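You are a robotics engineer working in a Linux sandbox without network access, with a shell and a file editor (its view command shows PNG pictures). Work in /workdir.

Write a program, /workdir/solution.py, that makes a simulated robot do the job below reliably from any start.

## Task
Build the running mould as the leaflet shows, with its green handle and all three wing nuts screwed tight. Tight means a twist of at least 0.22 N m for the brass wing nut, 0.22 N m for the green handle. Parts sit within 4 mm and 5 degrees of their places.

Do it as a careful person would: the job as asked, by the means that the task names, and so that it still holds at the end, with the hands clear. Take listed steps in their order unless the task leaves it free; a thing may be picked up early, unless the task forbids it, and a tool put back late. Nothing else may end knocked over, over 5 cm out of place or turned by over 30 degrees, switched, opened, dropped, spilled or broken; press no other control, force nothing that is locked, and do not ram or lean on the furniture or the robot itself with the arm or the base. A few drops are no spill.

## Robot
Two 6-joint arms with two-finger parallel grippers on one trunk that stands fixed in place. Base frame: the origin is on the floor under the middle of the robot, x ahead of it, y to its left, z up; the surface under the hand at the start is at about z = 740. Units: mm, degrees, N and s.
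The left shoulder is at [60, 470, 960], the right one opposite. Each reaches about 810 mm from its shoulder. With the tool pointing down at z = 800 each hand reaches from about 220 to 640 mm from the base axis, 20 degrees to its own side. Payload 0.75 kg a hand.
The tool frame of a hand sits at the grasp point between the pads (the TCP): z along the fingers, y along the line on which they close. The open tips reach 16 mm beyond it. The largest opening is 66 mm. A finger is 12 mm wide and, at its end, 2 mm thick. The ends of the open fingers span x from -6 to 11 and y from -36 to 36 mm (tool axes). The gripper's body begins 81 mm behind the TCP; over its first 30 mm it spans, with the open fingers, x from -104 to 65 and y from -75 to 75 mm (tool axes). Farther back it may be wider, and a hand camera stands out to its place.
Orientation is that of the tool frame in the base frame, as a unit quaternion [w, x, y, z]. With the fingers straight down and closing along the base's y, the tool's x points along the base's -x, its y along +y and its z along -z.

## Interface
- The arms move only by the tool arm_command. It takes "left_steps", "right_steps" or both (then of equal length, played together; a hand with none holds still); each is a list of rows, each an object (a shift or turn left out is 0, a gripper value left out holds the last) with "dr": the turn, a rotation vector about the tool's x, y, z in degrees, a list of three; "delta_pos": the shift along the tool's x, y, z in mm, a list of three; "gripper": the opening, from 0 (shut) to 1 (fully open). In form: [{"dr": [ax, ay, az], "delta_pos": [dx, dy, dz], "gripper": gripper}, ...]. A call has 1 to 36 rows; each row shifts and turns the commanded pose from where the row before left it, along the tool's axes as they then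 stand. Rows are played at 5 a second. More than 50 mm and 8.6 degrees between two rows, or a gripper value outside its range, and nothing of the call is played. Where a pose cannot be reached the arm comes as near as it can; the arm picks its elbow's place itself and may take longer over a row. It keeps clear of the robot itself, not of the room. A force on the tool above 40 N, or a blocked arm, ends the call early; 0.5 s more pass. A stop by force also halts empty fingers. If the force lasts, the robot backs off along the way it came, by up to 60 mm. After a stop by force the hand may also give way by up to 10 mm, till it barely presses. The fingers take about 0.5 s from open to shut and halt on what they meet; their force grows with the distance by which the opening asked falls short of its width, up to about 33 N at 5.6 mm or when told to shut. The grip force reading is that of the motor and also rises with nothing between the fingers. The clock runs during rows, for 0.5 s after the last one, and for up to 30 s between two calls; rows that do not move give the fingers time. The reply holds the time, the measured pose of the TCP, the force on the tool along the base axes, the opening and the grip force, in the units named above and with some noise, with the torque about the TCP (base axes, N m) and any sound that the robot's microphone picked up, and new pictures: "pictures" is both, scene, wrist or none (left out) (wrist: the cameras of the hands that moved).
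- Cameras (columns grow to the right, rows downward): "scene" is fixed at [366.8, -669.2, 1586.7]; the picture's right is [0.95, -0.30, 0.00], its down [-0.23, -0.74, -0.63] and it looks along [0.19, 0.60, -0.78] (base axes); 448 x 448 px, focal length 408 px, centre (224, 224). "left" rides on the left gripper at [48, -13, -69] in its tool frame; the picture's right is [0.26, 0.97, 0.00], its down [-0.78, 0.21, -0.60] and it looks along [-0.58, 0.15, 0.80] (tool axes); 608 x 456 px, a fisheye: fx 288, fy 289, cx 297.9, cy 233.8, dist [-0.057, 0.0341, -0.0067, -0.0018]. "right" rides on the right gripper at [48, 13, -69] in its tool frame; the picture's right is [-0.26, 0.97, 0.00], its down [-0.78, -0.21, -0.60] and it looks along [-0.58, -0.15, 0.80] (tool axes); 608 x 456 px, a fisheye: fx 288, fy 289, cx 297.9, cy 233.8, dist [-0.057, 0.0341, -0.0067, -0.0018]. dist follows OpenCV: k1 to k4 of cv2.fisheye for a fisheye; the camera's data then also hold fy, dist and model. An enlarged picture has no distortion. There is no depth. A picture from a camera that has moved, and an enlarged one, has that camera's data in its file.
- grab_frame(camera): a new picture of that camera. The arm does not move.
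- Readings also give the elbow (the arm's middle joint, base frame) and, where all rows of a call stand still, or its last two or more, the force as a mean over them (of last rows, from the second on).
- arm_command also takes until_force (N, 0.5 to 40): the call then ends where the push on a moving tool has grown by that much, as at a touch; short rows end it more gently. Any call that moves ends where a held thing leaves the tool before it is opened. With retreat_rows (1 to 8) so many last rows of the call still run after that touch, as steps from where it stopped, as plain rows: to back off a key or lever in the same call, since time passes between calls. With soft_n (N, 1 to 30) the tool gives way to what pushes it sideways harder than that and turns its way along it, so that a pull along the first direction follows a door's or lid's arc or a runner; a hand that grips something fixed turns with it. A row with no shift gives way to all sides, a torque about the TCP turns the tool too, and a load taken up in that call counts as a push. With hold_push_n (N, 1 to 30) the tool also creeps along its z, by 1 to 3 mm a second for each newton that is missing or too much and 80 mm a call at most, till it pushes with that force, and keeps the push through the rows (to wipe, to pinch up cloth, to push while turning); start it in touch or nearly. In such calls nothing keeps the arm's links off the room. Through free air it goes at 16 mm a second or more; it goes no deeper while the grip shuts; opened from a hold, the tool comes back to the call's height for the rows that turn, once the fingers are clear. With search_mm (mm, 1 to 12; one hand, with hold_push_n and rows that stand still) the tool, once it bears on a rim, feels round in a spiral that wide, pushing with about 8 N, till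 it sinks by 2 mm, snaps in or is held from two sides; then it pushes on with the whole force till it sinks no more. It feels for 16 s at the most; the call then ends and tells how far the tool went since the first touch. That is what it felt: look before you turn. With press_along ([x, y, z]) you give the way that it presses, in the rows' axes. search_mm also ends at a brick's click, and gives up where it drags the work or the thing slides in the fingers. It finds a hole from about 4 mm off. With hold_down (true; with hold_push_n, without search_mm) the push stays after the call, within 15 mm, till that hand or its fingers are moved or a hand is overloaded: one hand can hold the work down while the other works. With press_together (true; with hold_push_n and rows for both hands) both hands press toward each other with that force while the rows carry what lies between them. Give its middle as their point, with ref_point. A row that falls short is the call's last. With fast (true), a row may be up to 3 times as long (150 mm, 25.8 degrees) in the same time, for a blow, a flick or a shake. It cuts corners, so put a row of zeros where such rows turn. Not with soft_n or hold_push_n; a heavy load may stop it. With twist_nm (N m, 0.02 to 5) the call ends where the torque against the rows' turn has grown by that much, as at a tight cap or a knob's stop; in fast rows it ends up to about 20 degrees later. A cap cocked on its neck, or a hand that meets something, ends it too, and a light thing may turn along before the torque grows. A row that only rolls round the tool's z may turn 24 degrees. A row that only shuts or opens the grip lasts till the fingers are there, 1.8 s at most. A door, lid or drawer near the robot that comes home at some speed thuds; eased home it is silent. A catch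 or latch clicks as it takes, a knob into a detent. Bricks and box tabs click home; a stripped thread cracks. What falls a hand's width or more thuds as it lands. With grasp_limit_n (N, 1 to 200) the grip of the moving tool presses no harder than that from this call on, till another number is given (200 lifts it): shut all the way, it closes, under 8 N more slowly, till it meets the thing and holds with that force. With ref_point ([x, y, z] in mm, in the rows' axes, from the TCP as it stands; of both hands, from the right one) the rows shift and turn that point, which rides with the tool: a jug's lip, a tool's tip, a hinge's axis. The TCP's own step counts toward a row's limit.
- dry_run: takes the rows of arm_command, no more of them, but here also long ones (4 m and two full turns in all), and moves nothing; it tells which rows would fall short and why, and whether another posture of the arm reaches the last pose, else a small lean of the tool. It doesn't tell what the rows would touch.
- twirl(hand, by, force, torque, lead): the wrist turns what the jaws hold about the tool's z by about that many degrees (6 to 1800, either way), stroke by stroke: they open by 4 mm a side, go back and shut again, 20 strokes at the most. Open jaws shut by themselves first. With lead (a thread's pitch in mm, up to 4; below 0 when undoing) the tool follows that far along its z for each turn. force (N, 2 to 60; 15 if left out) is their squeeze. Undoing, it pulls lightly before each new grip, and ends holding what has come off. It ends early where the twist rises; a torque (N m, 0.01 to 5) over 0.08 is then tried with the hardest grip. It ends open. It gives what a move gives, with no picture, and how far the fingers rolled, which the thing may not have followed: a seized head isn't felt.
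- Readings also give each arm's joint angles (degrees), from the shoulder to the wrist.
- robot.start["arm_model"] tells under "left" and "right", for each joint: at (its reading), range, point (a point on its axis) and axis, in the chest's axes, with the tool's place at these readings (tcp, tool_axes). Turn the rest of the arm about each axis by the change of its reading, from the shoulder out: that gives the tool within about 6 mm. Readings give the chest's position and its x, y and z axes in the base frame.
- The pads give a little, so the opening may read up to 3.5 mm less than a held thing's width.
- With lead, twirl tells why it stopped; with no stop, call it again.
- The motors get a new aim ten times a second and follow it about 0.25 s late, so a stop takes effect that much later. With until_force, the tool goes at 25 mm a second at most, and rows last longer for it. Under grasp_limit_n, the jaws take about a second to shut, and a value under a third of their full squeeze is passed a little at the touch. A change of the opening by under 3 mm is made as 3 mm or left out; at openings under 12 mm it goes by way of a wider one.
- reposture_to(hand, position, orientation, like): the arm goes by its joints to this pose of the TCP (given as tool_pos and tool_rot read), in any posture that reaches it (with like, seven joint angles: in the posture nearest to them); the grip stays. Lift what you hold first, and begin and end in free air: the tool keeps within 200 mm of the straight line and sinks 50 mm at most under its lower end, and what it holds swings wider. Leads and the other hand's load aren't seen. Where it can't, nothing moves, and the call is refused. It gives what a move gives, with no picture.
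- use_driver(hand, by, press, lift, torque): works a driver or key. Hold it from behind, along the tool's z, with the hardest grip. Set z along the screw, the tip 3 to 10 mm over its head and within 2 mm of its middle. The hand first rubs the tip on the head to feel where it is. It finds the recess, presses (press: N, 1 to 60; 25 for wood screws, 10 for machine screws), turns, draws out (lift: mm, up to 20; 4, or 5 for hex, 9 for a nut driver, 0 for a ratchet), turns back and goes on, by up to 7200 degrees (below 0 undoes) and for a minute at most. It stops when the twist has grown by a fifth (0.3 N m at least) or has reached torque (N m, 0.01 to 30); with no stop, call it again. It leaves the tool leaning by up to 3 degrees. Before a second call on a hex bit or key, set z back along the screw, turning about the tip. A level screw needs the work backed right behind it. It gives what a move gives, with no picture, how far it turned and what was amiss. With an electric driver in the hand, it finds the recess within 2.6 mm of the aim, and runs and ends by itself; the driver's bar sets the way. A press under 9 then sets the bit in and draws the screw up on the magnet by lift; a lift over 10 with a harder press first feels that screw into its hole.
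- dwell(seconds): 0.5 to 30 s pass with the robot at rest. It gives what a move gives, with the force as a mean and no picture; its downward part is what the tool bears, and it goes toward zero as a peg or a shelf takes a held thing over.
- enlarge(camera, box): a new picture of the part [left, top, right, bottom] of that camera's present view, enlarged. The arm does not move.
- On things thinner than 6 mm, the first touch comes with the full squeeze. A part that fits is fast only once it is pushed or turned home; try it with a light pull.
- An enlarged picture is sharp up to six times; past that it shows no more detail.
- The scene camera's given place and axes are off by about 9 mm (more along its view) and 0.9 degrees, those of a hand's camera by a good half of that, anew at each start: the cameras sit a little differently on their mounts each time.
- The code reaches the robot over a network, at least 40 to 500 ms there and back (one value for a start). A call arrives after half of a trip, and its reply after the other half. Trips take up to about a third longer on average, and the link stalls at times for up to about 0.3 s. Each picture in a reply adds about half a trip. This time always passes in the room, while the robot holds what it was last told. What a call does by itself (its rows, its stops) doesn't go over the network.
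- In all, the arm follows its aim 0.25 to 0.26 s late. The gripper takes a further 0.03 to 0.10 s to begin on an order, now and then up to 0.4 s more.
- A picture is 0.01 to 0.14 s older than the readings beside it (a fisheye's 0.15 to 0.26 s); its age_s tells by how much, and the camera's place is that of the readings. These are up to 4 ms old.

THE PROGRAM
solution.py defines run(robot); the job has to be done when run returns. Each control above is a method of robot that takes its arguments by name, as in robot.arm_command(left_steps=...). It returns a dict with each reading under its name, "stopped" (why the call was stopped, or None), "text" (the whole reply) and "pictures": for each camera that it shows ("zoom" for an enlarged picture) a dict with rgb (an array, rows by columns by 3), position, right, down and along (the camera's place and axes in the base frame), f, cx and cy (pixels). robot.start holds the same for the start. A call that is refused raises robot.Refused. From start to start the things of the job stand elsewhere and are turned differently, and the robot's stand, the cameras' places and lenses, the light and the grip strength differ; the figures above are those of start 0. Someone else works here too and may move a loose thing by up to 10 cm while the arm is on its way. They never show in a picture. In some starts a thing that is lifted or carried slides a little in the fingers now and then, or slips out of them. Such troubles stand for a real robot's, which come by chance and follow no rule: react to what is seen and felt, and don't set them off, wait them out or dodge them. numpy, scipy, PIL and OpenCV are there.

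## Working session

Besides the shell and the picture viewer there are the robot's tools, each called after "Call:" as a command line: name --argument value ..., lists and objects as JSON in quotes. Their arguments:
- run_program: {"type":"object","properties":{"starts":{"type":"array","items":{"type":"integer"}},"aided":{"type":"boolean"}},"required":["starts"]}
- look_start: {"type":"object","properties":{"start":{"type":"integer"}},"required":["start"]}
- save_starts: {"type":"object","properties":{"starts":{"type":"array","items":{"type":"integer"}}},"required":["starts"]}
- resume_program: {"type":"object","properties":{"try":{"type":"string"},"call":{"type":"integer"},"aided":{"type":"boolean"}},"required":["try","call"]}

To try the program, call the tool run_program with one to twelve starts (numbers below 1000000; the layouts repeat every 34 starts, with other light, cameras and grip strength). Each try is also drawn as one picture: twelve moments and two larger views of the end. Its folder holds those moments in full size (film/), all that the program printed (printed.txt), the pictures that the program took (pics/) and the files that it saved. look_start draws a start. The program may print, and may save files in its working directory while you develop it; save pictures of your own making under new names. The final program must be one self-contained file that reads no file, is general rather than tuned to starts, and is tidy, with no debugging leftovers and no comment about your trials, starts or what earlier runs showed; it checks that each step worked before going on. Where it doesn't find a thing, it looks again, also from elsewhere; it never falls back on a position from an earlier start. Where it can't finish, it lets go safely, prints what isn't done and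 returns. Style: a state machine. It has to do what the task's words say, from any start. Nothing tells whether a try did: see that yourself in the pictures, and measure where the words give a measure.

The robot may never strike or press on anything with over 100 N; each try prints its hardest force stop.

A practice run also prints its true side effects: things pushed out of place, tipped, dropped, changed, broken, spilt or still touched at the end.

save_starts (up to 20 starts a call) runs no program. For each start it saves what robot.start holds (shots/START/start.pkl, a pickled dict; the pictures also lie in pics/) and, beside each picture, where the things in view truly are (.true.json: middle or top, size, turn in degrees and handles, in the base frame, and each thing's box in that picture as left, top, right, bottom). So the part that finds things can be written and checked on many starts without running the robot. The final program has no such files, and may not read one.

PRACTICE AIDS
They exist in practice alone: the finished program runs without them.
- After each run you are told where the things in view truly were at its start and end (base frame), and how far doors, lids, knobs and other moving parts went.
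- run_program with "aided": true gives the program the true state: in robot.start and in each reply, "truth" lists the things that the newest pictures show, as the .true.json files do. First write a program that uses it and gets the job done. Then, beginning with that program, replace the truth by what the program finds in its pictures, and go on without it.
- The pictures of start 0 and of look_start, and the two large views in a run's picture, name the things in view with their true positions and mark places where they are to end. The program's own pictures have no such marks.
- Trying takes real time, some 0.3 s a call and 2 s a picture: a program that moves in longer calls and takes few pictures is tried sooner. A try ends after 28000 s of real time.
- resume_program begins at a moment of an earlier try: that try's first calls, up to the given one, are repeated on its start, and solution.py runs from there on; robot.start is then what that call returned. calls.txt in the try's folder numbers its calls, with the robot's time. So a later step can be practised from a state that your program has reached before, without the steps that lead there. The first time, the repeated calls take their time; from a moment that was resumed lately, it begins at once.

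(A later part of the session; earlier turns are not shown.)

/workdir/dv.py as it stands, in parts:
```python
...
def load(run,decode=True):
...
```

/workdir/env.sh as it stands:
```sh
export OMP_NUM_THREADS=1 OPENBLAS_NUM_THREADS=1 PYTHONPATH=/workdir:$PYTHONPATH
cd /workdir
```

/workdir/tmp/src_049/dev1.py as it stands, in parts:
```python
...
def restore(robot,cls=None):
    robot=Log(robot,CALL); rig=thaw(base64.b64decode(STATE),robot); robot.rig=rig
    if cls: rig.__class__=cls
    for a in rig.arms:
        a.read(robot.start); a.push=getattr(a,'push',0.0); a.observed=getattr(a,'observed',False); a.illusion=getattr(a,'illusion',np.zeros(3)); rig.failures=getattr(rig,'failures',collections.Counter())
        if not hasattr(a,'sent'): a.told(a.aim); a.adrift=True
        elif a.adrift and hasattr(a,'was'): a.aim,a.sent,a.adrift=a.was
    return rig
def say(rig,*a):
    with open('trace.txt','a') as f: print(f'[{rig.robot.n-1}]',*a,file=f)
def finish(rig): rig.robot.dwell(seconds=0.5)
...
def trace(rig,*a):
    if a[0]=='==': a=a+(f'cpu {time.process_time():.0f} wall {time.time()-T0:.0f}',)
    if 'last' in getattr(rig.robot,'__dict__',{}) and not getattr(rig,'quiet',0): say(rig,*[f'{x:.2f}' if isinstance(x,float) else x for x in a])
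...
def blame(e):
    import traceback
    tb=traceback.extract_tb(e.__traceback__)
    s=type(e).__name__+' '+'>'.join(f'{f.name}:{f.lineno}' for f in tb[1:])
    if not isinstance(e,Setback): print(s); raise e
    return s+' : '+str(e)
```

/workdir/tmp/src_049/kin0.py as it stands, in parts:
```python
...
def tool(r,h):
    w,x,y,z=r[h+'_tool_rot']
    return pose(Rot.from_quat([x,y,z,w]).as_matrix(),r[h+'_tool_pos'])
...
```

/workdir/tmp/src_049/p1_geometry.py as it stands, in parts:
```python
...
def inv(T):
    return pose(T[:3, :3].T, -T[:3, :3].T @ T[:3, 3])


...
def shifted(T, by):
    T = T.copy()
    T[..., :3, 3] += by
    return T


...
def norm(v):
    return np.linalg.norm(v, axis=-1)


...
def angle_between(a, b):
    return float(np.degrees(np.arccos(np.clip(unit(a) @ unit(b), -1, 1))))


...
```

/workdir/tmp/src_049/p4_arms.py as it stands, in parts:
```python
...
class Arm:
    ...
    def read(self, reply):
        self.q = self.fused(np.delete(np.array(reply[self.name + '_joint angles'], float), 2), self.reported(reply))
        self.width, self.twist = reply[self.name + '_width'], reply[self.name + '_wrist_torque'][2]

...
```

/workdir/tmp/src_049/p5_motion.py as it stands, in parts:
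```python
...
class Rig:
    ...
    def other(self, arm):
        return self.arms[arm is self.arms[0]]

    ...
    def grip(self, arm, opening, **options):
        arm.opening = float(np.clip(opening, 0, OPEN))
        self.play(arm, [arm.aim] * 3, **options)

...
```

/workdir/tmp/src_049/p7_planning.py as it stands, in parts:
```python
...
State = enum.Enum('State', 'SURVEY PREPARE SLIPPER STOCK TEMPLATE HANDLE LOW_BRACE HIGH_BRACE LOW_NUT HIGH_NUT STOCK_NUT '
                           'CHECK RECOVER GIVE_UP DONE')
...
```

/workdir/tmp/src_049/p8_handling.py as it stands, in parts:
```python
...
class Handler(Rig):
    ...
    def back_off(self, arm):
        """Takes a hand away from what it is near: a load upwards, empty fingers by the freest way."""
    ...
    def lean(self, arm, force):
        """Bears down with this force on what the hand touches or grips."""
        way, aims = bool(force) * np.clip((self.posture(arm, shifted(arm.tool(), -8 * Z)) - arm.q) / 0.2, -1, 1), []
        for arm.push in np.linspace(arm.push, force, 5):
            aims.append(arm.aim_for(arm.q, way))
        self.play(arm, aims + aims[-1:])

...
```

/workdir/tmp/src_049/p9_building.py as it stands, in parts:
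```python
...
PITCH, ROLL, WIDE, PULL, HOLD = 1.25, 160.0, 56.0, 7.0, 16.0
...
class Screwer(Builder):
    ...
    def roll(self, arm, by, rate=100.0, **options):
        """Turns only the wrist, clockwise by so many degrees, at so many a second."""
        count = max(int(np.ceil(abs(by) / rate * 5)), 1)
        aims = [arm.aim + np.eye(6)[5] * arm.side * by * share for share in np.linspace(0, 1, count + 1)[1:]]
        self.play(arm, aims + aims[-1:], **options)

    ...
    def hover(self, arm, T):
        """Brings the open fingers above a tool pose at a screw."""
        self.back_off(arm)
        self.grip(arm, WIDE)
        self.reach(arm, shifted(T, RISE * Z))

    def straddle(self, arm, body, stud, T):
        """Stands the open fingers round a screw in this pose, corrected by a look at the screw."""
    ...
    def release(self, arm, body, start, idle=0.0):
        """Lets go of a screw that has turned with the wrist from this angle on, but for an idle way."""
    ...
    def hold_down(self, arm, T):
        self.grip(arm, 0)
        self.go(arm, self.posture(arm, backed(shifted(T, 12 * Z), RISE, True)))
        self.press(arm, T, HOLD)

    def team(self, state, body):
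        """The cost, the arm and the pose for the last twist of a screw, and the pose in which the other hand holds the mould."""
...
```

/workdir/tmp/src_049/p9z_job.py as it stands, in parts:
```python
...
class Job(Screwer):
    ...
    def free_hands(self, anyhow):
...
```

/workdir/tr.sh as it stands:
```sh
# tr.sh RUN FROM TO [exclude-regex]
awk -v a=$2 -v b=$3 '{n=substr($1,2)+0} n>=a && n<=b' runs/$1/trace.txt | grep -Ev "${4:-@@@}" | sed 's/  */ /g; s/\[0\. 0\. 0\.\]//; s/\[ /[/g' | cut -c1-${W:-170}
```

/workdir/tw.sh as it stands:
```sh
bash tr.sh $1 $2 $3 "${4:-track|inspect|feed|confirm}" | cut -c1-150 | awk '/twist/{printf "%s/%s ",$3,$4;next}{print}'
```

```bash
. /workdir/env.sh; cd /workdir; bash tw.sh 049_start42 470 640 "inspect|feed|confirm" | cut -c1-900; timeout 100 python - <<'E'
from lib import *
L=dv.load('049_start42',False)
for n in range(540,600):
    d=L[n]
    if d['_name']!='arm_command': continue
    print(n,[k[0] for k in d['_kw'] if 'steps' in k], d['left_grip_force'],d['right_grip_force'],d['left_width'],d['right_width'],np.array(d['left_tool_pos']),np.array(d['right_tool_pos']),d['left_wrist_torque'][2],d['right_wrist_torque'][2])
E
```

```text
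[475] track 0.76 827 [-0.23 -0.32 -0.08 0.14] stock yaw 0.57
[478] track 0.77 826 [0.01 -0.08 -0.1 -0. ] stock yaw 0.55
[481] track 0.78 819 [0.21 -0.3 -0.09 0.02] stock yaw 0.53
[484] track 0.78 825 [0.52 -0.75 0.07 0.01] stock yaw 0.38
[487] track 0.79 817 [-0.21 0.13 -0. 0.03] stock yaw 0.34
[499] pressing [1.21 0.22 0.15] 57.02
[501] track 0.83 453 [-0.17 0.63 -0.14 -0.13] stock yaw 0.34
[501] sight handle 0.84 height -6.57 yaw 2.40 [-0.11 -0.07 -0.26 -2.3 ]
[504] track 0.80 466 [0.09 -0.12 0.04 0.08] stock yaw 0.34
[504] sight handle 0.79 height -6.28 yaw 1.82 [0.05 -0.31 0.12 -0.58]
9.51/0.11 19.49/0.12 29.73/0.12 39.53/0.11 49.61/0.12 59.61/0.17 69.52/0.13 79.50/0.11 89.56/0.16 99.61/0.13 109.64/0.11 119.61/0.12 129.55/0.16 139.64/0.11 [522] walked [0.4 -0.64]
[522] stroke 157.13 139.64 0.11 31.80
[527] track 0.80 471 [-0.22 0.09 0.02 -0.09] stock yaw 0.34
[527] sight handle 0.79 height -6.76 yaw -138.77 [0.03 -0.29 0.03 -0.95]
9.42/0.13 19.80/0.12 29.50/0.11 39.50/0.12 49.41/0.11 59.50/0.15 69.59/0.13 79.31/0.13 89.62/0.12 99.48/0.13 109.25/0.16 119.30/0.16 129.01/0.27 139.39/0.27 [546] walked [-0.25 0.18]
[546] stroke 159.11 139.39 0.27 31.50
[551] track 0.77 458 [0.17 -0.04 0.06 -0.06] stock yaw 0.34
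[551] sight handle 0.77 height -7.17 yaw 83.02 [-0.13 -0.35 0.02 1.17]
9.24/0.29 13.30/0.33 17.21/0.33 21.38/0.26 31.28/0.33 35.18/0.28 39.21/0.30 43.28/0.26 53.12/0.43 [564] walked [1.76 3.35]
[564] stroke 161.00 53.12 0.43 30.60
[569] track 0.77 484 [0.03 -0.17 0.13 -0.04] stock yaw 0.34
[569] sight handle 0.77 height -7.11 yaw 32.61 [-0.04 -0.45 0.18 2.71]
9.37/0.22 19.18/0.33 [574] walked [-0.35 0.96]
[574] stroke 162.69 19.18 0.33 31.50
[578] track 0.76 702 [-0.01 0.52 0.13 -0.05] stock yaw 0.40
[578] sight handle 0.78 height -7.04 yaw 13.36 [-0.08 -0.36 0.13 -0.07]
[590] pressing [1.63 0.07 0.24] 57.02
[592] track 0.85 581 [-0. -0.22 -0.08 -0.08] stock yaw 0.40
[592] sight handle 0.89 height -7.27 yaw 12.31 [-0.05 -0.25 -0.02 -1.05]
[595] track 0.80 531 [-0.15 0.13 0.04 0.12] stock yaw 0.40
[595] sight handle 0.80 height -7.11 yaw 12.57 [0.01 -0.34 0.03 0.27]
9.00/0.33 13.19/0.27 23.43/0.21 33.22/0.28 36.92/0.25 47.23/0.34 [603] walked [2.31 3.1 ]
[603] stroke 152.23 47.23 0.34 30.90
[608] track 0.80 565 [0.19 0.08 0.11 -0.04] stock yaw 0.40
[608] sight handle 0.78 height -7.08 yaw -33.63 [0.05 -0.42 0.13 1.02]
9.12/0.34 13.29/0.23 23.49/0.26 33.52/0.21 [618] walked [1.1 3.54]
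[618] stroke 154.34 33.52 0.21 31.20
[623] track 0.79 567 [0.56 -0.08 0.07 -0.22] stock yaw 0.40
[623] sight handle 0.76 height -7.12 yaw -66.82 [-0.03 -0.37 0.11 0.34]
9.28/0.30 13.08/0.27 23.49/0.21 33.38/0.27 [631] walked [1.27 2.74]
[631] stroke 153.41 33.38 0.27 30.90
[636] track 0.80 567 [-0.31 -0.18 0.04 0.07] stock yaw 0.40
[636] sight handle 0.77 height -7.19 yaw -99.43 [0.01 -0.42 0.09 0.77]
9.29/0.34 
540 ['l'] 20.1 15.8 31.8 0.0 [389.3  49.8 839. ] [423.2 -90.7 834.1] 0.13 0.02
541 ['l'] 20.3 14.9 31.8 0.0 [389.3  49.8 839. ] [423.2 -90.7 834.1] 0.12 -0.01
542 ['l'] 20.1 15.8 31.8 0.0 [389.4  49.8 838.9] [423.2 -90.7 834.1] 0.13 -0.01
543 ['l'] 19.7 15.9 31.8 0.0 [389.5  49.8 838.8] [423.2 -90.7 834.1] 0.16 -0.04
544 ['l'] 20.1 15.4 31.8 0.0 [389.5  49.8 838.8] [423.2 -90.7 834.1] 0.16 -0.01
545 ['l'] 19.7 15.7 31.8 0.0 [389.3  49.9 838.6] [423.2 -90.7 834.1] 0.27 -0.02
546 ['l'] 19.3 15.6 31.5 0.0 [388.8  50.  837.1] [423.2 -90.7 834.1] 0.27 0.04
547 ['l'] 19.9 16.1 31.5 0.0 [388.8  49.9 837. ] [423.2 -90.7 834.1] 0.03 0.07
548 ['l'] 0.0 15.6 55.5 0.0 [388.8  49.9 837.1] [423.2 -90.7 834.1] -0.01 0.01
549 ['l'] 0.1 15.7 55.5 0.0 [388.5  50.5 836.7] [423.2 -90.8 834.1] -0.06 0.06
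550 ['l'] 0.1 16.2 55.5 0.0 [388.6  50.5 836.8] [423.2 -90.8 834.1] -0.06 0.02
552 ['l'] 0.1 15.7 55.5 0.0 [389.9  48.8 840. ] [423.2 -90.8 834.1] -0.07 0.0
553 ['l'] 0.1 15.7 55.5 0.0 [389.   49.8 839.1] [423.2 -90.8 834.1] -0.08 0.03
554 ['l'] 20.6 15.9 32.1 0.0 [389.   49.8 839.1] [423.2 -90.8 834.1] -0.01 -0.01
555 ['l'] 20.4 15.5 31.8 0.0 [389.4  50.  838.1] [423.2 -90.8 834.1] -0.01 -0.01
556 ['l'] 19.4 15.6 31.2 0.0 [389.   50.6 836.5] [423.2 -90.8 834.1] 0.29 -0.01
557 ['l'] 19.8 15.8 31.2 0.0 [389.1  50.7 836.1] [423.2 -90.8 834.1] 0.33 0.02
558 ['l'] 20.2 15.9 31.2 0.0 [389.1  51.  835.8] [423.2 -90.8 834.1] 0.33 0.01
559 ['l'] 20.1 15.6 30.9 0.0 [389.1  51.2 835.3] [423.2 -90.8 834.1] 0.26 0.0
560 ['l'] 20.1 15.9 30.9 0.0 [389.5  51.8 834.8] [423.2 -90.8 834.1] 0.33 0.0
561 ['l'] 20.0 15.9 30.6 0.0 [389.7  52.1 834.6] [423.2 -90.8 834.1] 0.28 -0.04
562 ['l'] 19.9 15.9 30.6 0.0 [389.9  52.3 834.5] [423.2 -90.8 834.1] 0.3 0.0
563 ['l'] 20.1 15.5 30.6 0.0 [390.   52.5 833.7] [423.2 -90.8 834.1] 0.26 0.02
564 ['l'] 20.1 15.4 30.6 0.0 [391.1  53.3 833.2] [423.2 -90.8 834.2] 0.43 -0.03
565 ['l'] 20.2 15.5 30.6 0.0 [391.1  53.1 833.1] [423.2 -90.8 834.1] 0.0 0.01
566 ['l'] 0.0 15.9 55.5 0.0 [391.3  52.9 833.1] [423.2 -90.8 834.1] 0.03 -0.02
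567 ['l'] 0.1 15.1 55.5 0.0 [391.3  53.7 833.2] [423.2 -90.8 834.1] -0.09 -0.02
568 ['l'] 0.1 15.8 55.5 0.0 [391.4  53.6 833.3] [423.2 -90.8 834.1] -0.1 0.02
570 ['l'] 0.0 15.0 55.5 0.0 [389.7  49.  840.8] [423.2 -90.8 834.1] -0.03 -0.02
571 ['l'] 19.3 15.3 32.4 0.0 [389.7  48.9 840.8] [423.2 -90.8 834.1] 0.02 -0.01
572 ['l'] 20.0 15.9 32.4 0.0 [389.8  48.9 840.8] [423.2 -90.8 834.1] 0.01 0.02
573 ['l'] 18.5 15.6 31.8 0.0 [389.5  49.6 838.4] [423.2 -90.8 834.1] 0.22 -0.03
574 ['l'] 17.4 15.5 31.5 0.0 [389.4  49.9 837. ] [423.2 -90.8 834.1] 0.33 -0.01
575 ['l'] 17.9 15.1 31.5 0.0 [389.3  49.8 836.9] [423.2 -90.8 834.1] 0.04 0.0
576 ['l'] 0.0 15.3 56.4 0.0 [389.4  49.7 837. ] [423.2 -90.8 834.1] -0.02 0.0
577 ['l'] 0.1 15.4 56.4 0.0 [389.5  49.7 837.1] [423.2 -90.8 834.1] 0.02 0.03
579 ['l'] 0.0 15.0 56.4 0.0 [390.   49.  871.6] [423.2 -90.8 834.1] -0.03 -0.05
580 ['l'] 0.0 15.5 56.4 0.0 [389.8  50.3 906.2] [423.2 -90.8 834.1] -0.06 0.0
581 ['r'] 0.1 15.2 56.4 0.0 [389.8  50.1 906.4] [423.6 -91.3 845.9] -0.05 0.01
582 ['r'] 0.1 15.5 56.4 0.0 [389.8  50.  906.7] [ 429.9 -119.2  864.4] -0.01 0.05
583 ['l'] 0.0 15.9 56.4 0.0 [389.8  50.1 907. ] [ 429.9 -119.2  864.4] -0.04 0.06
584 ['r'] 0.1 15.8 56.4 0.0 [389.8  49.9 907.4] [ 226.9 -566.7 1067.5] -0.02 0.0
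585 ['l'] 0.1 15.4 56.4 0.0 [390.1  49.6 884.2] [ 226.9 -566.6 1067.5] 0.01 0.05
586 ['r'] 0.0 15.4 56.4 0.0 [390.2  49.6 884.2] [ 226.9 -566.6 1067.5] 0.01 0.02
587 ['r'] 0.1 15.5 56.4 0.0 [390.1  49.9 884.2] [ 428.2 -127.7  869.9] 0.03 -0.1
588 ['r'] 0.0 15.5 56.4 0.0 [390.   50.  884.2] [420.6 -90.4 844.7] 0.02 -0.07
589 ['r'] 0.1 15.3 56.4 0.0 [390.   50.1 884.3] [421.  -89.8 834.1] 0.01 -0.04
590 ['r'] 0.0 15.6 56.4 0.0 [389.8  50.  884.2] [422.6 -89.5 834. ] 0.04 0.07
591 ['l'] 0.0 15.5 56.4 0.0 [389.8  50.  884.2] [422.7 -89.5 834. ] 0.01 0.11
593 ['l'] 0.0 15.5 56.4 0.0 [389.4  50.2 839. ] [422.7 -89.6 834. ] 0.0 0.08
594 ['l'] 0.0 15.5 56.4 0.0 [389.5  50.1 838.9] [422.7 -89.6 834. ] 0.0 0.07
596 ['l'] 20.5 15.8 31.8 0.0 [389.1  50.5 838.9] [422.8 -89.6 834. ] -0.02 0.09
597 ['l'] 20.2 15.2 31.8 0.0 [389.2  50.5 839. ] [422.8 -89.6 834. ] -0.04 0.04
598 ['l'] 19.4 15.4 31.5 0.0 [389.5  51.1 837.1] [422.9 -89.6 834. ] 0.33 0.01
599 ['l'] 19.1 15.5 31.5 0.0 [389.3  51.1 836.4] [422.9 -89.7 834. ] 0.27 0.01
```

```bash
. /workdir/env.sh; cd /workdir; cat src/e9.py; timeout 500 python - <<'E'
from lib import *
import re
for s in (36,39,42,44,45,46,49,51,52,53,54):
    tr=open(f'runs/049_start{s}/trace.txt').read().splitlines()
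    a=[i for i,l in enumerate(tr) if '== HANDLE' in l][0]; b=([i for i,l in enumerate(tr) if '== LOW' in l]+[len(tr)])[0]
    tw=[l.split() for l in tr[a:b] if ' twist ' in l]
    L=dv.load(f'049_start{s}',False)
    out=[]
    for t in tw:
        n=int(t[0].strip('[]')); d=L[n]; h='left' if 'left_steps' in d['_kw'] else 'right'
        if float(t[3])>0.2: out.append(f"{float(t[3]):.2f}({d[h+'_grip_force']:.0f},{d[h+'_width']:.1f},{d[h+'_tool_pos'][2]:.0f},{d[h+'_force'][2]:.0f})")
    print(s,h,'idle',np.median([float(t[3]) for t in tw[:8]]),' '.join(out[:14]))
E
```

```text
def run(robot):
    rig=restore(robot,Job); robot=rig.robot
    body=rig.parts[State.HANDLE]; state=State.HANDLE; stud='centre'
    [rig.grip(a,WIDE) for a in rig.arms]
    cost,arm,T,prop=rig.team(state,body); holder=rig.other(arm)
    try:
        rig.hover(arm,T); rig.hold_down(holder,prop)
        for deeper,push in ((0,3),(0,3),(7,3),(13,3),(7,0),(7,12),(0,12),(13,0)):
            rig.straddle(arm,body,stud,shifted(T,-deeper*Z))
            rig.grip(arm,0); rig.lean(arm,push); start=arm.q[5]; hard=0; p0=arm.tool()[:3,3]; out=[]
            say(rig,'grip',deeper,push,arm.width,robot.last[arm.name+'_grip_force'])
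            while hard<10 and abs(arm.q[5]-start)<132 and norm((arm.tool()[:3,3]-p0)[:2])<4:
                if not holder.push: rig.lean(holder,HOLD)
                rig.roll(arm,4 if arm.twist>.25 else 10,25); hard+=arm.twist>.25
                out.append(f'{arm.side*(arm.q[5]-start):.0f}/{arm.twist:.2f}/{arm.side*(arm.aim[5]-arm.q[5]):.2f}')
            say(rig,' '.join(out),'drift',arm.tool()[:3,3]-p0,arm.width)
            rig.release(arm,body,start)
        rig.back_off(arm); rig.back_off(holder)
    except Setback as e:
        say(rig,blame(e)); rig.free_hands(False)
    for a in rig.arms: rig.park(a)
    for a in rig.arms:
        q=np.array([-30,-35,70,0,55,0.0])
        rig.follow(a,[q]); say(rig,'tool z',a.tool()[:3,2])
        rig.roll(a,-160)
        for way in (1,-1):
            out=[]
            for i in range(16):
                rig.roll(a,20*way,50)
                out.append(f"{a.side*a.q[5]:.0f}/{np.dot(robot.last[a.name+'_wrist_torque'],a.chain(a.q)[2][:3,2]):.2f}/{a.side*(a.aim[5]-a.q[5]):.2f}")
            say(rig,a.name,way,' '.join(out))
        rig.follow(a,[PARK])
    finish(rig)
36 left idle 0.1 0.23(32,32.8,840,6) 0.49(33,32.8,840,7) 0.62(33,32.6,840,5) 0.38(33,32.8,841,7) 0.50(33,32.8,841,8) 0.61(33,32.8,841,7) 0.71(33,32.8,841,8)
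39 right idle 0.125 0.36(32,31.7,839,5) 0.45(33,31.7,839,4) 0.51(33,31.7,839,3) 0.41(32,31.5,838,3) 0.35(31,31.2,837,7) 0.48(31,30.9,837,6) 0.53(30,30.9,837,2)
42 left idle 0.12 0.27(20,31.8,839,6) 0.27(19,31.5,837,4) 0.29(19,31.2,836,2) 0.33(20,31.2,836,4) 0.33(20,31.2,836,2) 0.26(20,30.9,835,3) 0.33(20,30.9,835,2) 0.28(20,30.6,835,3) 0.30(20,30.6,834,2) 0.26(20,30.6,834,1) 0.43(20,30.6,833,1) 0.22(18,31.8,838,3) 0.33(17,31.5,837,4) 0.33(19,31.5,837,3)
44 left idle 0.08499999999999999 0.23(22,32.8,841,11) 0.54(22,32.8,841,9) 0.54(22,32.8,841,6) 0.77(22,32.8,841,8)
45 left idle 0.08 0.40(33,32.0,840,5) 0.37(33,32.0,840,5) 0.35(32,31.5,839,6) 0.37(31,31.5,839,7) 0.46(31,31.3,838,5) 0.45(30,31.3,838,7) 0.43(31,31.3,837,3) 0.44(30,31.1,837,2) 0.39(33,31.5,839,6) 0.41(33,31.3,838,6) 0.47(33,31.3,838,6) 0.55(33,31.1,838,4) 0.44(33,31.1,837,6) 0.37(33,30.8,837,4)
46 left idle 0.09 0.31(22,32.4,840,6) 0.45(22,32.4,840,10) 0.51(22,32.4,840,7) 0.74(22,32.4,840,8)
49 left idle 0.09 0.41(29,32.2,839,6) 0.55(29,32.2,839,6) 0.60(29,32.2,839,3) 0.82(28,32.2,839,5)
51 left idle 0.10500000000000001 0.40(33,32.1,841,4) 0.38(33,32.1,840,5) 0.36(32,31.9,840,5) 0.43(31,31.5,840,4) 0.48(31,31.7,839,2) 0.51(31,31.7,839,2) 0.45(31,31.7,839,0) 0.41(30,31.5,838,0)
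52 right idle 0.11499999999999999 0.46(32,31.8,838,5) 0.42(32,31.8,838,5) 0.41(31,31.7,837,5) 0.35(31,31.5,836,4) 0.39(30,31.4,836,3) 0.42(30,31.2,835,2) 0.50(30,31.2,835,5) 0.39(30,31.2,835,4) 0.39(30,31.5,836,4) 0.46(30,31.4,836,5) 0.41(30,31.4,835,5) 0.31(29,31.4,835,3) 0.36(29,31.0,835,3) 0.43(28,30.7,834,2)
53 left idle 0.08 0.43(24,32.5,839,9) 0.56(24,32.5,839,9) 0.64(24,32.5,839,7) 0.58(24,32.5,839,8) 0.69(23,32.5,839,7)
54 left idle 0.09 0.28(33,31.6,835,6) 0.35(33,31.6,835,4) 0.44(32,31.5,835,4) 0.47(32,31.5,835,4) 0.53(32,31.5,834,2) 0.46(32,31.5,834,3) 0.42(31,31.3,833,2) 0.42(31,31.1,833,3)
```

```bash
. /workdir/env.sh; cd /workdir; cat src/p2_shapes.py | sed -n 1,186p
```

```text
# ---------------------------------------------------------------- shapes

class Shape:
    """Convex solids, for hiding and for collisions, and the edges that a camera sees of them."""

    def __init__(self):
        self.hulls, self.edges, self.lathes = [], [], []

    def solid(self, corners):
        self.hulls.append(np.asarray(corners, float))
        return self

    def line(self, points, closed=False):
        points = np.asarray(points, float)
        self.edges += list(zip(points, np.roll(points, -1, 0)))[:None if closed else -1]
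        return self

    def prism(self, axis, span, outline, pieces=None, sharp=None):
        """An outline drawn out along an axis; a hollow outline needs its convex pieces."""
        ends = [np.insert(np.array(outline, float), axis, at, 1) for at in span]
        self.line(ends[0], True).line(ends[1], True)
        self.edges += [(ends[0][i], ends[1][i]) for i in sharp or range(len(outline))]
        for piece in pieces or [outline]:
            self.solid(np.vstack([np.insert(np.array(piece, float), axis, at, 1) for at in span]))
        return self

    def box(self, x, y, z):
        return self.prism(2, z, rectangle(x, y))

    def block(self, x, y, z):
        return self.solid(list(itertools.product(x, y, z)))

    def ring(self, x, y, z, radius):
        return self.line(circle(radius, 20, z) + [x, y, 0], True)

    def lathe(self, x, y, profile, count=24):
        """A convex turned body about a vertical axis, from its (radius, height) profile."""
        self.lathes.append(np.vstack([circle(radius, count, z) for radius, z in profile]) + [x, y, 0])
        return self.solid(np.vstack([circle(radius, count // 2, z) for radius, z in profile]) + [x, y, 0])

    def stud(self, x, y, foot, top):
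        return self.lathe(x, y, [(STUD, foot), (STUD, top)], 16)

    def done(self, spacing=6.0):
        planes, skin = [], []
        for corners in self.hulls:
            hull = ConvexHull(corners)
            planes.append(np.unique(hull.equations.round(5), axis=0))
            skin.append(corners[hull.vertices])
            for i, j in {tuple(sorted(e)) for t in hull.simplices for e in itertools.combinations(t, 2)}:
                count = int(norm(corners[i] - corners[j]) / spacing) + 2
                skin.append(np.linspace(corners[i], corners[j], count)[1:-1])
        self.planes = np.vstack(planes).astype(np.float32)
        self.first = np.cumsum([0] + [len(p) for p in planes[:-1]])
        skin = np.vstack(skin)
        self.skin = skin[np.unique((skin / (0.6 * spacing)).round(), axis=0, return_index=True)[1]]
        self.corners = np.vstack(self.hulls)
        self.centre = (self.corners.min(0) + self.corners.max(0)) / 2
        self.half = self.corners.max(0) - self.centre
        self.radius = norm(self.corners - self.centre).max()
        self.edges = np.array(self.edges).reshape(-1, 2, 3)
        return self

    def distance(self, points):
        """How far points lie outside at the least; below 0 inside."""
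        heights = self.planes[:, :3] @ points.T.astype(np.float32) + self.planes[:, 3:]
        return np.maximum.reduceat(heights, self.first).min(0)

    def hides(self, eye, points, grow=-0.2):
        """Which points the shape, grown by so much, hides from the eye."""
        outside = (self.planes[:, :3] @ eye + self.planes[:, 3] - grow).astype(np.float32)[:, None]
        rate = self.planes[:, :3] @ (points - eye).T.astype(np.float32)
        rate[np.abs(rate) < 1e-6] = 1e-6
        at = -outside / rate
        enter = np.maximum.reduceat(np.where(rate < 0, at, 0), self.first)
        leave = np.minimum.reduceat(np.where(rate > 0, at, 1), self.first)
        return (np.maximum(enter, 0) < np.minimum(leave, 1)).any(0)

    def contours(self, eye):
        """The edges, with the outlines that the turned bodies show to this eye."""
        found = [self.edges]
        for points in self.lathes:
            towards = unit(points.mean(0) - eye)
            local = (points - eye) @ frame(towards, np.eye(3)[np.abs(towards).argmin()], eye)[:3, :3]
            rim = points[cv2.convexHull((local[:, :2] / local[:, 2:]).astype(np.float32), returnPoints=False)[:, 0]]
            found.append(np.stack([rim, np.roll(rim, -1, 0)], 1))
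        return np.vstack(found)


def rectangle(a, b):
    return [(a[0], b[0]), (a[1], b[0]), (a[1], b[1]), (a[0], b[1])]


def circle(radius, count, z=0.0):
    turn = np.arange(count) * 2 * np.pi / count
    return np.stack([radius * np.cos(turn), radius * np.sin(turn), np.full(count, z)], 1)


STUD = 3.7
CENTRE_STUD, STOCK_STUD = np.array([0.0, 8.0]), np.array([0.0, 140.0])
LOW_STUD, HIGH_STUD = np.array([-110.0, 0.0]), np.array([110.0, 0.0])
ARCH = [(0, 17), (1, 20.5), (4, 21.6), (7, 20.4), (9, 21.5), (11, 25.1), (15, 26.4), (18, 25.9), (27, 30.1),
        (37, 33.1), (47, 34.6), (60, 35.1)]


def arch(first, last, drop):
    half = [(along * (last - first) / 120, height - drop) for along, height in ARCH]
    return [(first + a, b) for a, b in half] + [(last - a, b) for a, b in half[-2::-1]]


def arch_pieces(curve, near, far, foot, top):
    return [rectangle((near, curve[0][0]), (foot, top)), rectangle((curve[-1][0], far), (foot, top)),
            rectangle((near, far), (curve[11][1], top)),
            [curve[2], curve[5], curve[9], (curve[9][0], top), (near, top)],
            [curve[-3], curve[-6], curve[-10], (curve[-10][0], top), (far, top)]]


def slipper_shape():
    shape = Shape().box((-130, 130), (-25, 25), (0, 17.6)).stud(*CENTRE_STUD, 17.6, 78.9)
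    for side, top in ((-1, 71.8), (1, 83.8)):
        shape.box((110 * side - 15.8, 110 * side + 15.8), (-19.8, 19.8), (17.6, top)).stud(110 * side, 0, top, top + 19)
        shape.prism(1, (-22, 22), [(9.7 * side, 17.6), (34 * side, 17.6), (22.2 * side, 39.5), (9.7 * side, 39.5)])
    return shape.done()


def stock_shape():
    curve = arch(23, 143, 0)
    outline = [(143, 0), (167, 0), (167, 70), (-54, 70), (-54, 0), (-34, 0), (-34, 18), (18, 18), (18, 0), (23, 0)]
    pieces = arch_pieces(curve, 18, 167, 0, 70) + [rectangle((-54, -34), (0, 70)), rectangle((-54, 23), (18, 70))]
    return Shape().prism(0, (-9, 9), outline + curve, pieces, range(10)).ring(0, 0, 70, 4.4).stud(0, 132, 70, 102.7).done()


def template_shape():
    curve = arch(23.2, 141, 3.1)
    outline = [(141, 2), (157, 2), (157, 70), (20, 70), (20, 2), (23.2, 2)]
    shape = Shape().prism(0, (9.5, 11.5), outline + curve, arch_pieces(curve, 20, 157, 2, 72), range(6))
    shape.box((-11.5, 11.5), (-20, 157), (70, 72)).box((-11.5, -9.5), (20, 157), (56, 70))
    for y, z in itertools.product((0, 132), (70, 72)):
        shape.ring(0, y, z, 5)
    return shape.done()


def brace_shape():
    return Shape().box((-103, 103), (-12, 12), (0, 11.6)).ring(-89, 0, 11.6, 5.1).ring(89, 0, 11.6, 5.1).done()


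def nut_shape():
    shape = Shape().lathe(0, 0, [(8, 0), (6.6, 9.1)])
    shape.ring(0, 0, 0, 8).ring(0, 0, 0, 4.4).ring(0, 0, 9.1, 6.6).ring(0, 0, 9.1, 4.4)
    wing = [(7.6, 1.2), (12.1, 2), (19.1, 9), (20.6, 15.1), (18.1, 19.2), (13, 18.7), (6.3, 9.3)]
    for side in (-1, 1):
        shape.prism(1, (-1.7, 1.7), [(side * x, z) for x, z in wing])
    return shape.done(4)


def handle_shape():
    knob = [(10.9, 16), (16.6, 23.4), (18, 26.7), (18, 38.6), (17, 41.4), (14, 44)]
    return Shape().lathe(0, 0, [(11.7, 0), (11.7, 8), (10.9, 16)]).lathe(0, 0, knob).ring(0, 0, 8, 11.7).done()


def rest_shape():
    return Shape().box((-30, 30), (-97.5, 97.5), (0, 9.5)).box((-8, 8), (-77.3, 77.3), (9.5, 82)).done()


def leaflet_shape():
    face = [(-210, -96.5, 0), (210, -96.5, 0), (210, 29, 267), (-210, 29, 267)]
    return Shape().line(face, True).solid(face + [(-210, 96.5, 0), (210, 96.5, 0)]).done(12)


@functools.cache
def hand_shape(width, whole=True):
    """A gripper opened so many mm, or only its fingers, in the tool frame."""
    shape = Shape()
    levels = [(16, (-2.3, 8.3), (0, 2)), (-35, (-21, 20), (4.3, 22)), (-55, (-29, 30), (6, 26.5)), (-74, (-21, 21), (6, 26.5))]
    for side in (-1, 1):
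        shape.solid([(x, side * (width / 2 + y), z) for z, xs, ys in levels for x in xs for y in ys])
    if whole:
        shape.block((-37, 33), (-78, 78), (-104, -74)).block((40, 68), (-32, 32), (-100, -66))
        shape.block((-117, 45), (-28, 28), (-150, -96))
    return shape.done(5)


SHAPES = dict(slipper=slipper_shape(), stock=stock_shape(), template=template_shape(), brace=brace_shape(),
              nut=nut_shape(), handle=handle_shape(), rest=rest_shape(), leaflet=leaflet_shape())
```

```bash
. /workdir/env.sh; cd /workdir; ls runs | tail -16; for d in runs/048* runs/047*; do echo $d; grep -A1 "grip " $d/printed.txt $d/trace.txt 2>/dev/null | cut -d: -f2- | cut -c1-420 | head -40; done; grep -n "handle" src/p7_planning.py; sed -n 1,75p src/p7_planning.py
```

```text
046_start28
046_start7
046_start9
047_start25
048_start25
049_start36
049_start39
049_start42
049_start44
049_start45
049_start46
049_start49
049_start51
049_start52
049_start53
049_start54
runs/048_start25
[497] grip 0 3 34.2 19.8
runs/048_start25/trace.txt-[511] 9/0.09/0.51 19/0.06/0.50 30/0.05/0.22 40/0.07/0.32 49/0.10/0.50 59/0.11/0.54 70/0.16/0.39 80/0.13/0.41 90/0.10/0.22 99/0.14/0.49 109/0.10/0.60 119/0.12/0.50 130/0.15/0.18 139/0.15/0.58 drift [-0.26  0.26 -0.64] 34.2
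--
[518] grip 0 3 34.2 19.7
runs/048_start25/trace.txt-[536] 10/0.08/0.29 20/0.13/0.38 30/0.10/0.50 39/0.08/0.61 50/0.14/0.39 60/0.13/0.43 70/0.15/0.51 79/0.19/0.58 89/0.39/1.23 93/0.32/1.01 97/0.31/0.97 101/0.30/1.01 105/0.47/1.09 109/0.40/0.91 113/0.32/0.98 117/0.32/0.68 121/0.39/0.80 125/0.39/0.91 drift [-0.56  0.26 -1.58] 34.6
--
[545] grip 7 3 34.6 19.7
runs/048_start25/trace.txt-[555] 9/0.37/0.92 13/0.37/1.02 17/0.45/1.44 21/0.47/1.34 25/0.29/0.93 29/0.35/0.79 33/0.37/1.03 37/0.37/1.21 41/0.41/1.03 45/0.46/1.21 drift [ 2.65  2.32 -1.15] 34.2
--
[564] grip 13 3 32.3 19.8
runs/048_start25/trace.txt-[572] 9/0.65/1.38 13/0.63/1.45 17/0.56/1.13 21/0.54/1.27 25/0.54/1.20 29/0.63/1.43 33/0.50/1.05 37/0.51/0.91 drift [ 2.33  3.41 -1.25] 31.5
--
[583] grip 7 0 34.2 19.6
runs/048_start25/trace.txt-[584] 9/0.42/1.05 drift [ 4.69  3.54 -0.87] 33.4
--
[594] grip 7 12 33.4 19.9
runs/048_start25/trace.txt-[604] 8/0.60/1.63 13/0.73/1.46 16/0.71/1.70 21/0.61/1.19 24/0.70/1.67 28/0.62/1.60 33/0.51/1.22 37/0.65/1.30 41/0.42/1.30 45/0.39/1.22 drift [ 2.93  1.64 -2.09] 32.7
--
[614] grip 0 12 34.6 20.0
runs/048_start25/trace.txt-[624] 9/0.43/0.94 13/0.31/0.93 17/0.36/1.17 21/0.34/0.68 25/0.32/0.77 29/0.31/0.66 33/0.39/0.84 37/0.36/0.83 41/0.36/0.87 45/0.35/1.14 drift [ 1.22  1.33 -2.09] 34.6
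--
[635] grip 13 0 32.7 19.6
runs/048_start25/trace.txt-[643] 9/0.22/0.79 19/0.28/0.61 23/0.26/0.50 27/0.25/0.73 37/0.18/0.84 47/0.19/0.82 57/0.19/0.60 67/0.49/1.01 drift [ 3.76  2.31 -0.13] 32.7
runs/047_start25
46:    handle=on_axis(32, 9, 36) + fan([0, 0, 32], -Z, X, 8, 36, np.outer((22, 38, 52, 77, 105, 122, 135, 160), (-1, 1)).ravel())
118:    if body.name != 'handle':
177:              handle=[np.eye(3), rx(77), rx(180)], template=[ry(90), ry(-69)])
208:OVERHEAD = dict(slipper=45 * Z, stock=86 * Z, template=90 * Z + 40 * X, brace=56 * Z, nut=35 * Z, handle=35 * Z)
405:    State.HANDLE: Place('handle', 'centre', seats(CENTRE_STUD, 72, ANY_WAY)),
411:SCREWS = ('handle', 'nut')
# ---------------------------------------------------------------- grasps and the order of moves

class Grasp:
    """The tool's pose in a part's frame. Only a final grasp can put the part in its place.

    On the bench, the line on which the fingers close may rise by the slant at the most.
    """

    def __init__(self, contact, approach, closing, depth, width, final, cost, slant=0.75):
        self.T = frame(approach, closing, contact) @ pose(None, [-PAD_X, 0, depth - TIP])
        self.width, self.final, self.cost, self.slant = width, final, cost, slant
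        self.opening = min(width + 17, OPEN)

    def at(self, T):
        grasp = copy.copy(self)
        grasp.T = T
        return grasp


def fan(contact, approach, closing, depth, width, tilts, final=False, cost=0.0, slant=0.75):
    """Grasps at one place, tilted about the line on which the fingers close, either way round."""
    return [Grasp(contact, rmat(tilt * closing) @ approach, way * closing, depth, width, final, cost + abs(tilt) / 200, slant)
            for tilt in tilts for way in (1, -1)]


def on_axis(height, depth, width):
    """Grasps from above with the part's axis on that of the wrist."""
    return [Grasp([0, way * PAD_X, height], -Z, way * X, depth, width, True, 0) for way in (1, -1)]


TILTS = (0, -15, 15, -30, 30, -45, 45, -57, 57)
WING_TIPS = [g for depth, tilts, cost in ((3.6, (45, 135), 0), (4.5, (65, 90, 115), 0), (3, (35, 145), 0.3))
             for g in fan([0, 0, 14.6], -Z, X, depth, 41, np.outer(tilts, (-1, 1)).ravel(), cost=cost, slant=0.15)]
GRASPS = dict(
    slipper=fan([4, 0, 10], -Z, Y, 5, 50, TILTS, True) + fan([19, 0, 29], -Z, Y, 7, 44, TILTS, True, 0.2),
    stock=fan([0, 10, 58], -Z, X, 12, 18, TILTS[:5], True) + fan([0, 55, 58], -Z, X, 12, 18, TILTS)
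    + [g for side in (-X, X) for g in fan([0, 83, 52.5], side, Z, 5, 35, (0, -30, 30), cost=0.5)],
    brace=fan([0, 0, 8], -Z, Y, 4.5, 24, TILTS[:5], True) + fan([0, 0, 8.5], -Z, Y, 4, 24, TILTS[5:], True)
    + [g for x in (-55, 55) for g in fan([x, 0, 8], -Z, Y, 4.2, 24, (0, -25, 25, -45, 45), cost=0.7)]
    + [g for side in (-Y, Y) for g in fan([30, 0, 5.8], side, Z, 7, 11.6, (0, -30, 30), cost=0.5)],
    nut=on_axis(15, 9, 41) + WING_TIPS
    + fan([0, 1, 5], -Y, Z, 3, 11, TILTS[:5], cost=1) + fan([0, 4, 4.6], -Y, Z, 3, 9.5, TILTS[:3], cost=1.4)
    + [g for side in (-1, 1) for g in fan([3 * side, 4.3, 4.6], -Y, Z, 3, 9.5, (44 * side, 52 * side), cost=1.6)]
    + fan([0, 0, 4.5], Z, Y, 4, 15, (0, -30, 30, -60, 60), cost=1.5)
    + [g for side in (-1, 1) for g in fan([13.5 * side, 0, 10.5], -Y, unit([side, 0, -1]), 4, 10, (38 * side, 48 * side), cost=1.5)],
    handle=on_axis(32, 9, 36) + fan([0, 0, 32], -Z, X, 8, 36, np.outer((22, 38, 52, 77, 105, 122, 135, 160), (-1, 1)).ravel())
    + fan([0, 0, 22], -Y, Z, 5, 44, TILTS, cost=0.7)
    + [g for side in (-1, 1) for g in fan([0, 0, 32], -Y, unit([side, 0, 0.5]), 6, 39, (-35 * side, -42 * side, 42 * side, 55 * side), cost=1.5)],
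    template=[g for y in (60, 82, 104) for g in fan([0, y, 64], -Z, X, 6, 23, TILTS, True, abs(y - 82) / 100)]
    + [g for y, z in ((63, 50.8), (82, 52), (101, 50.8)) for g in fan([10.5, y, z], -X, Z, 7.5, 41, (0, -20, 20, -40, 40))]
    + [g for y in (55, 82, 109) for g in fan([-10.5, y, 64], X, Z, 6, 16, (0, -20, 20, -40, 40), cost=abs(y - 82) / 100)]
    + [g for y in (60, 104) for g in fan([0, y, 62], Z, X, 5, 23, (0, -20, 20, -40, 40))])


@functools.cache
def crowding(name, grasp):
    """A cost for how near the part comes to the hand's camera."""
    room = SHAPES[name].distance(apply(grasp.T, [[48, 0, -69]]))[0]
    return 3 * ramp(room, 65, 20) ** 2 if room > 15 else np.inf


def dislike(rig, body, grasp):
    """What speaks against a grasp wherever the part lies."""
    return grasp.cost + crowding(body.name, grasp) + 2 * rig.failures[body, grasp]


def way_in(T):
    """The direction in which open fingers come down on a part without touching it."""
    return unit(T[..., :3, 1] * T[..., 2:3, 1] - Z)


def backed(T, by, aloft=False):
    """The tool so far back on its way to a part that lies on the bench or is held aloft."""
    return shifted(T, -by * np.where(np.asarray(aloft)[..., None], T[..., :3, 2], way_in(T)))
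```

```bash
. /workdir/env.sh; cd /workdir; cat > src/e10.py <<'E'
def run(robot):
    rig=restore(robot,Job); robot=rig.robot
    body=rig.parts[State.HANDLE]; state=State.HANDLE; stud='centre'
    [rig.grip(a,WIDE) for a in rig.arms]
    cost,arm,T,prop=rig.team(state,body); holder=rig.other(arm)
    T=shifted(T,12*Z)
    try:
        rig.hover(arm,T); rig.hold_down(holder,prop)
        for deeper,push in ((12,12),(9,12),(7,12),(5,12),(9,4),(11,4),(7,4),(13,4),(0,12),(8,12)):
            rig.straddle(arm,body,stud,shifted(T,-deeper*Z))
            rig.grip(arm,0); w0=arm.width; z0=arm.tool()[2,3]; rig.lean(arm,push); start=arm.q[5]; hard=0; p0=arm.tool()[:3,3]; out=[]
            say(rig,'grip',deeper,push,w0,arm.width,robot.last[arm.name+'_grip_force'],'z',z0-T[2,3],p0[2]-T[2,3],'tilt',angle_between(arm.tool()[:3,2],-Z),(inv(arm.tool())@body.T)[:2,3])
            while hard<7 and arm.twist<.66 and abs(arm.q[5]-start)<70 and norm((arm.tool()[:3,3]-p0)[:2])<3:
                if not holder.push: rig.lean(holder,HOLD)
                rig.roll(arm,4,25); hard+=arm.twist>.25
                out.append(f'{arm.side*(arm.q[5]-start):.0f}/{arm.twist:.2f}/{arm.width:.1f}/{arm.tool()[2,3]-T[2,3]:.1f}')
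            say(rig,' '.join(out),'drift',arm.tool()[:3,3]-p0,arm.width)
            rig.release(arm,body,start)
        rig.back_off(arm); rig.back_off(holder)
    except Setback as e:
        say(rig,blame(e)); rig.free_hands(False)
    finish(rig)
E
cat mk.py; bash tr.sh 049_start42 578 586; python mk.py src/e10.py 049_start42 578
```

```text
"""python mk.py exp.py RUN CALL : builds solution.py that resumes with the state after that call"""
from lib import *
exp,run,call=sys.argv[1],sys.argv[2],int(sys.argv[3])
L=dv.load(run,False)
nxt=[d for d in L if d['_n']==call+1 and d.get('_before')]
if nxt: st=nxt[0]['_before']
if nxt and int(run[:3])<25 and call!=70:
    rig=thaw(st,Log.__new__(Log)); base=[r for r in RUNS if r.split('_')[1]==run.split('_')[1]][0]
    for a,e in zip(rig.arms,pickle.load(open(f'runs/{base}/cal.pkl','rb'))[0]): a.errors=e
    st=freeze(rig)
if call==70 or not nxt:
    assert call==70
    rig=rig_of(run)
    st=freeze(rig)
src=''.join(open(f).read() for f in sorted(glob.glob('src/p[1-9]*.py')))+open('src/dev1.py').read()
open('solution.py','w').write(src+f'CALL={call}\nSTATE={base64.b64encode(st)!r}\n'+''.join(open(f).read() for f in exp.split(',')))
print(len(st),'bytes of state')
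[578] track 0.76 702 [-0.01 0.52 0.13 -0.05] stock yaw 0.40
[578] sight handle 0.78 height -7.04 yaw 13.36 [-0.08 -0.36 0.13 -0.07]
6132 bytes of state
```

Call:
resume_program --try "049_start42" --call 578 --aided true

```text
start 42: the program ran to its end; ended at 964 s after 14 calls; force stops 0; side effects: none; picture: runs/050_start42/film.png
truly, at the start (base frame, mm): mould slipper middle [429.0, 26.0, 791.0], turned -3.0 degrees; mould stock middle [406.0, 275.0, 791.0], turned -75.0 degrees; zinc template middle [578.0, 372.0, 752.0], turned -74.0 degrees; red brace middle [245.0, -174.0, 746.0], turned 73.0 degrees; red brace middle [425.0, -292.0, 746.0], turned -173.0 degrees; green handle middle [370.0, -456.0, 757.0], turned -171.0 degrees; brass wing nut middle [380.0, -174.0, 748.0], turned 20.0 degrees; brass wing nut middle [226.0, -388.0, 748.0], turned -108.0 degrees; brass wing nut middle [448.0, -368.0, 748.0], turned 110.0 degrees; template rest middle [385.0, 390.0, 781.0], turned -78.0 degrees
truly, at the end (base frame, mm): mould slipper middle [394.0, 46.0, 791.0], turned 90.0 degrees; mould stock middle [330.0, 45.0, 791.0], turned 91.0 degrees; zinc template middle [318.0, 45.0, 777.0], turned 91.0 degrees; red brace middle [536.0, -73.0, 746.0], turned -89.0 degrees; red brace middle [425.0, -292.0, 746.0], turned -173.0 degrees; green handle middle [386.0, 46.0, 834.0], turned -161.0 degrees; brass wing nut middle [380.0, -174.0, 748.0], turned 20.0 degrees; brass wing nut middle [226.0, -388.0, 748.0], turned -108.0 degrees; brass wing nut middle [448.0, -368.0, 748.0], turned 110.0 degrees; template rest middle [385.0, 390.0, 781.0], turned -78.0 degrees; leaflet middle [759.0, 24.0, 873.0], turned -90.0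 degrees
```

```bash
. /workdir/env.sh; cd /workdir; cat runs/050_start42/printed.txt | cut -c1-400; cat runs/050_start42/trace.txt | cut -c1-300 | tail -20; cat runs/050_start42/calls.txt | tail -16 | cut -c1-200
```

```text
[588] Setback hover:2419>reach:1906>go:1013>route:1007 : no free way for the left arm
577 928.6 s arm_command
578 928.6 s grab_frame
579 929.9 s arm_command
580 931.5 s arm_command
581 937.5 s arm_command
582 940.5 s arm_command
583 943.3 s arm_command
584 944.5 s arm_command
585 946.9 s arm_command
586 949.7 s arm_command
587 954.5 s arm_command
588 955.3 s reposture_to
589 957.5 s arm_command
590 960.3 s arm_command
591 963.1 s arm_command
592 964.2 s dwell
```

```bash
. /workdir/env.sh; cd /workdir; sed -i 's/    \[rig.grip(a,WIDE) for a in rig.arms\]/    [rig.back_off(a) for a in rig.arms]/' src/e10.py; python mk.py src/e10.py 049_start42 578
```

```text
6132 bytes of state
```

Call:
resume_program --try "049_start42" --call 578 --aided true

```text
start 42: the program ran to its end; ended at 972 s after 15 calls; force stops 0; side effects: none; picture: runs/051_start42/film.png
truly, at the start (base frame, mm): mould slipper middle [429.0, 26.0, 791.0], turned -3.0 degrees; mould stock middle [406.0, 275.0, 791.0], turned -75.0 degrees; zinc template middle [578.0, 372.0, 752.0], turned -74.0 degrees; red brace middle [245.0, -174.0, 746.0], turned 73.0 degrees; red brace middle [425.0, -292.0, 746.0], turned -173.0 degrees; green handle middle [370.0, -456.0, 757.0], turned -171.0 degrees; brass wing nut middle [380.0, -174.0, 748.0], turned 20.0 degrees; brass wing nut middle [226.0, -388.0, 748.0], turned -108.0 degrees; brass wing nut middle [448.0, -368.0, 748.0], turned 110.0 degrees; template rest middle [385.0, 390.0, 781.0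], turned -78.0 degrees
truly, at the end (base frame, mm): mould slipper middle [394.0, 46.0, 791.0], turned 90.0 degrees; mould stock middle [330.0, 45.0, 791.0], turned 91.0 degrees; zinc template middle [318.0, 45.0, 777.0], turned 91.0 degrees; red brace middle [536.0, -73.0, 746.0], turned -89.0 degrees; red brace middle [425.0, -292.0, 746.0], turned -173.0 degrees; green handle middle [386.0, 46.0, 834.0], turned -161.0 degrees; brass wing nut middle [380.0, -174.0, 748.0], turned 20.0 degrees; brass wing nut middle [226.0, -388.0, 748.0], turned -108.0 degrees; brass wing nut middle [448.0, -368.0, 748.0], turned 110.0 degrees; template rest middle [385.0, 390.0, 781.0], turned -78.0 degrees; leaflet middle [759.0, 24.0, 873.0], turned -90.0 degrees
```

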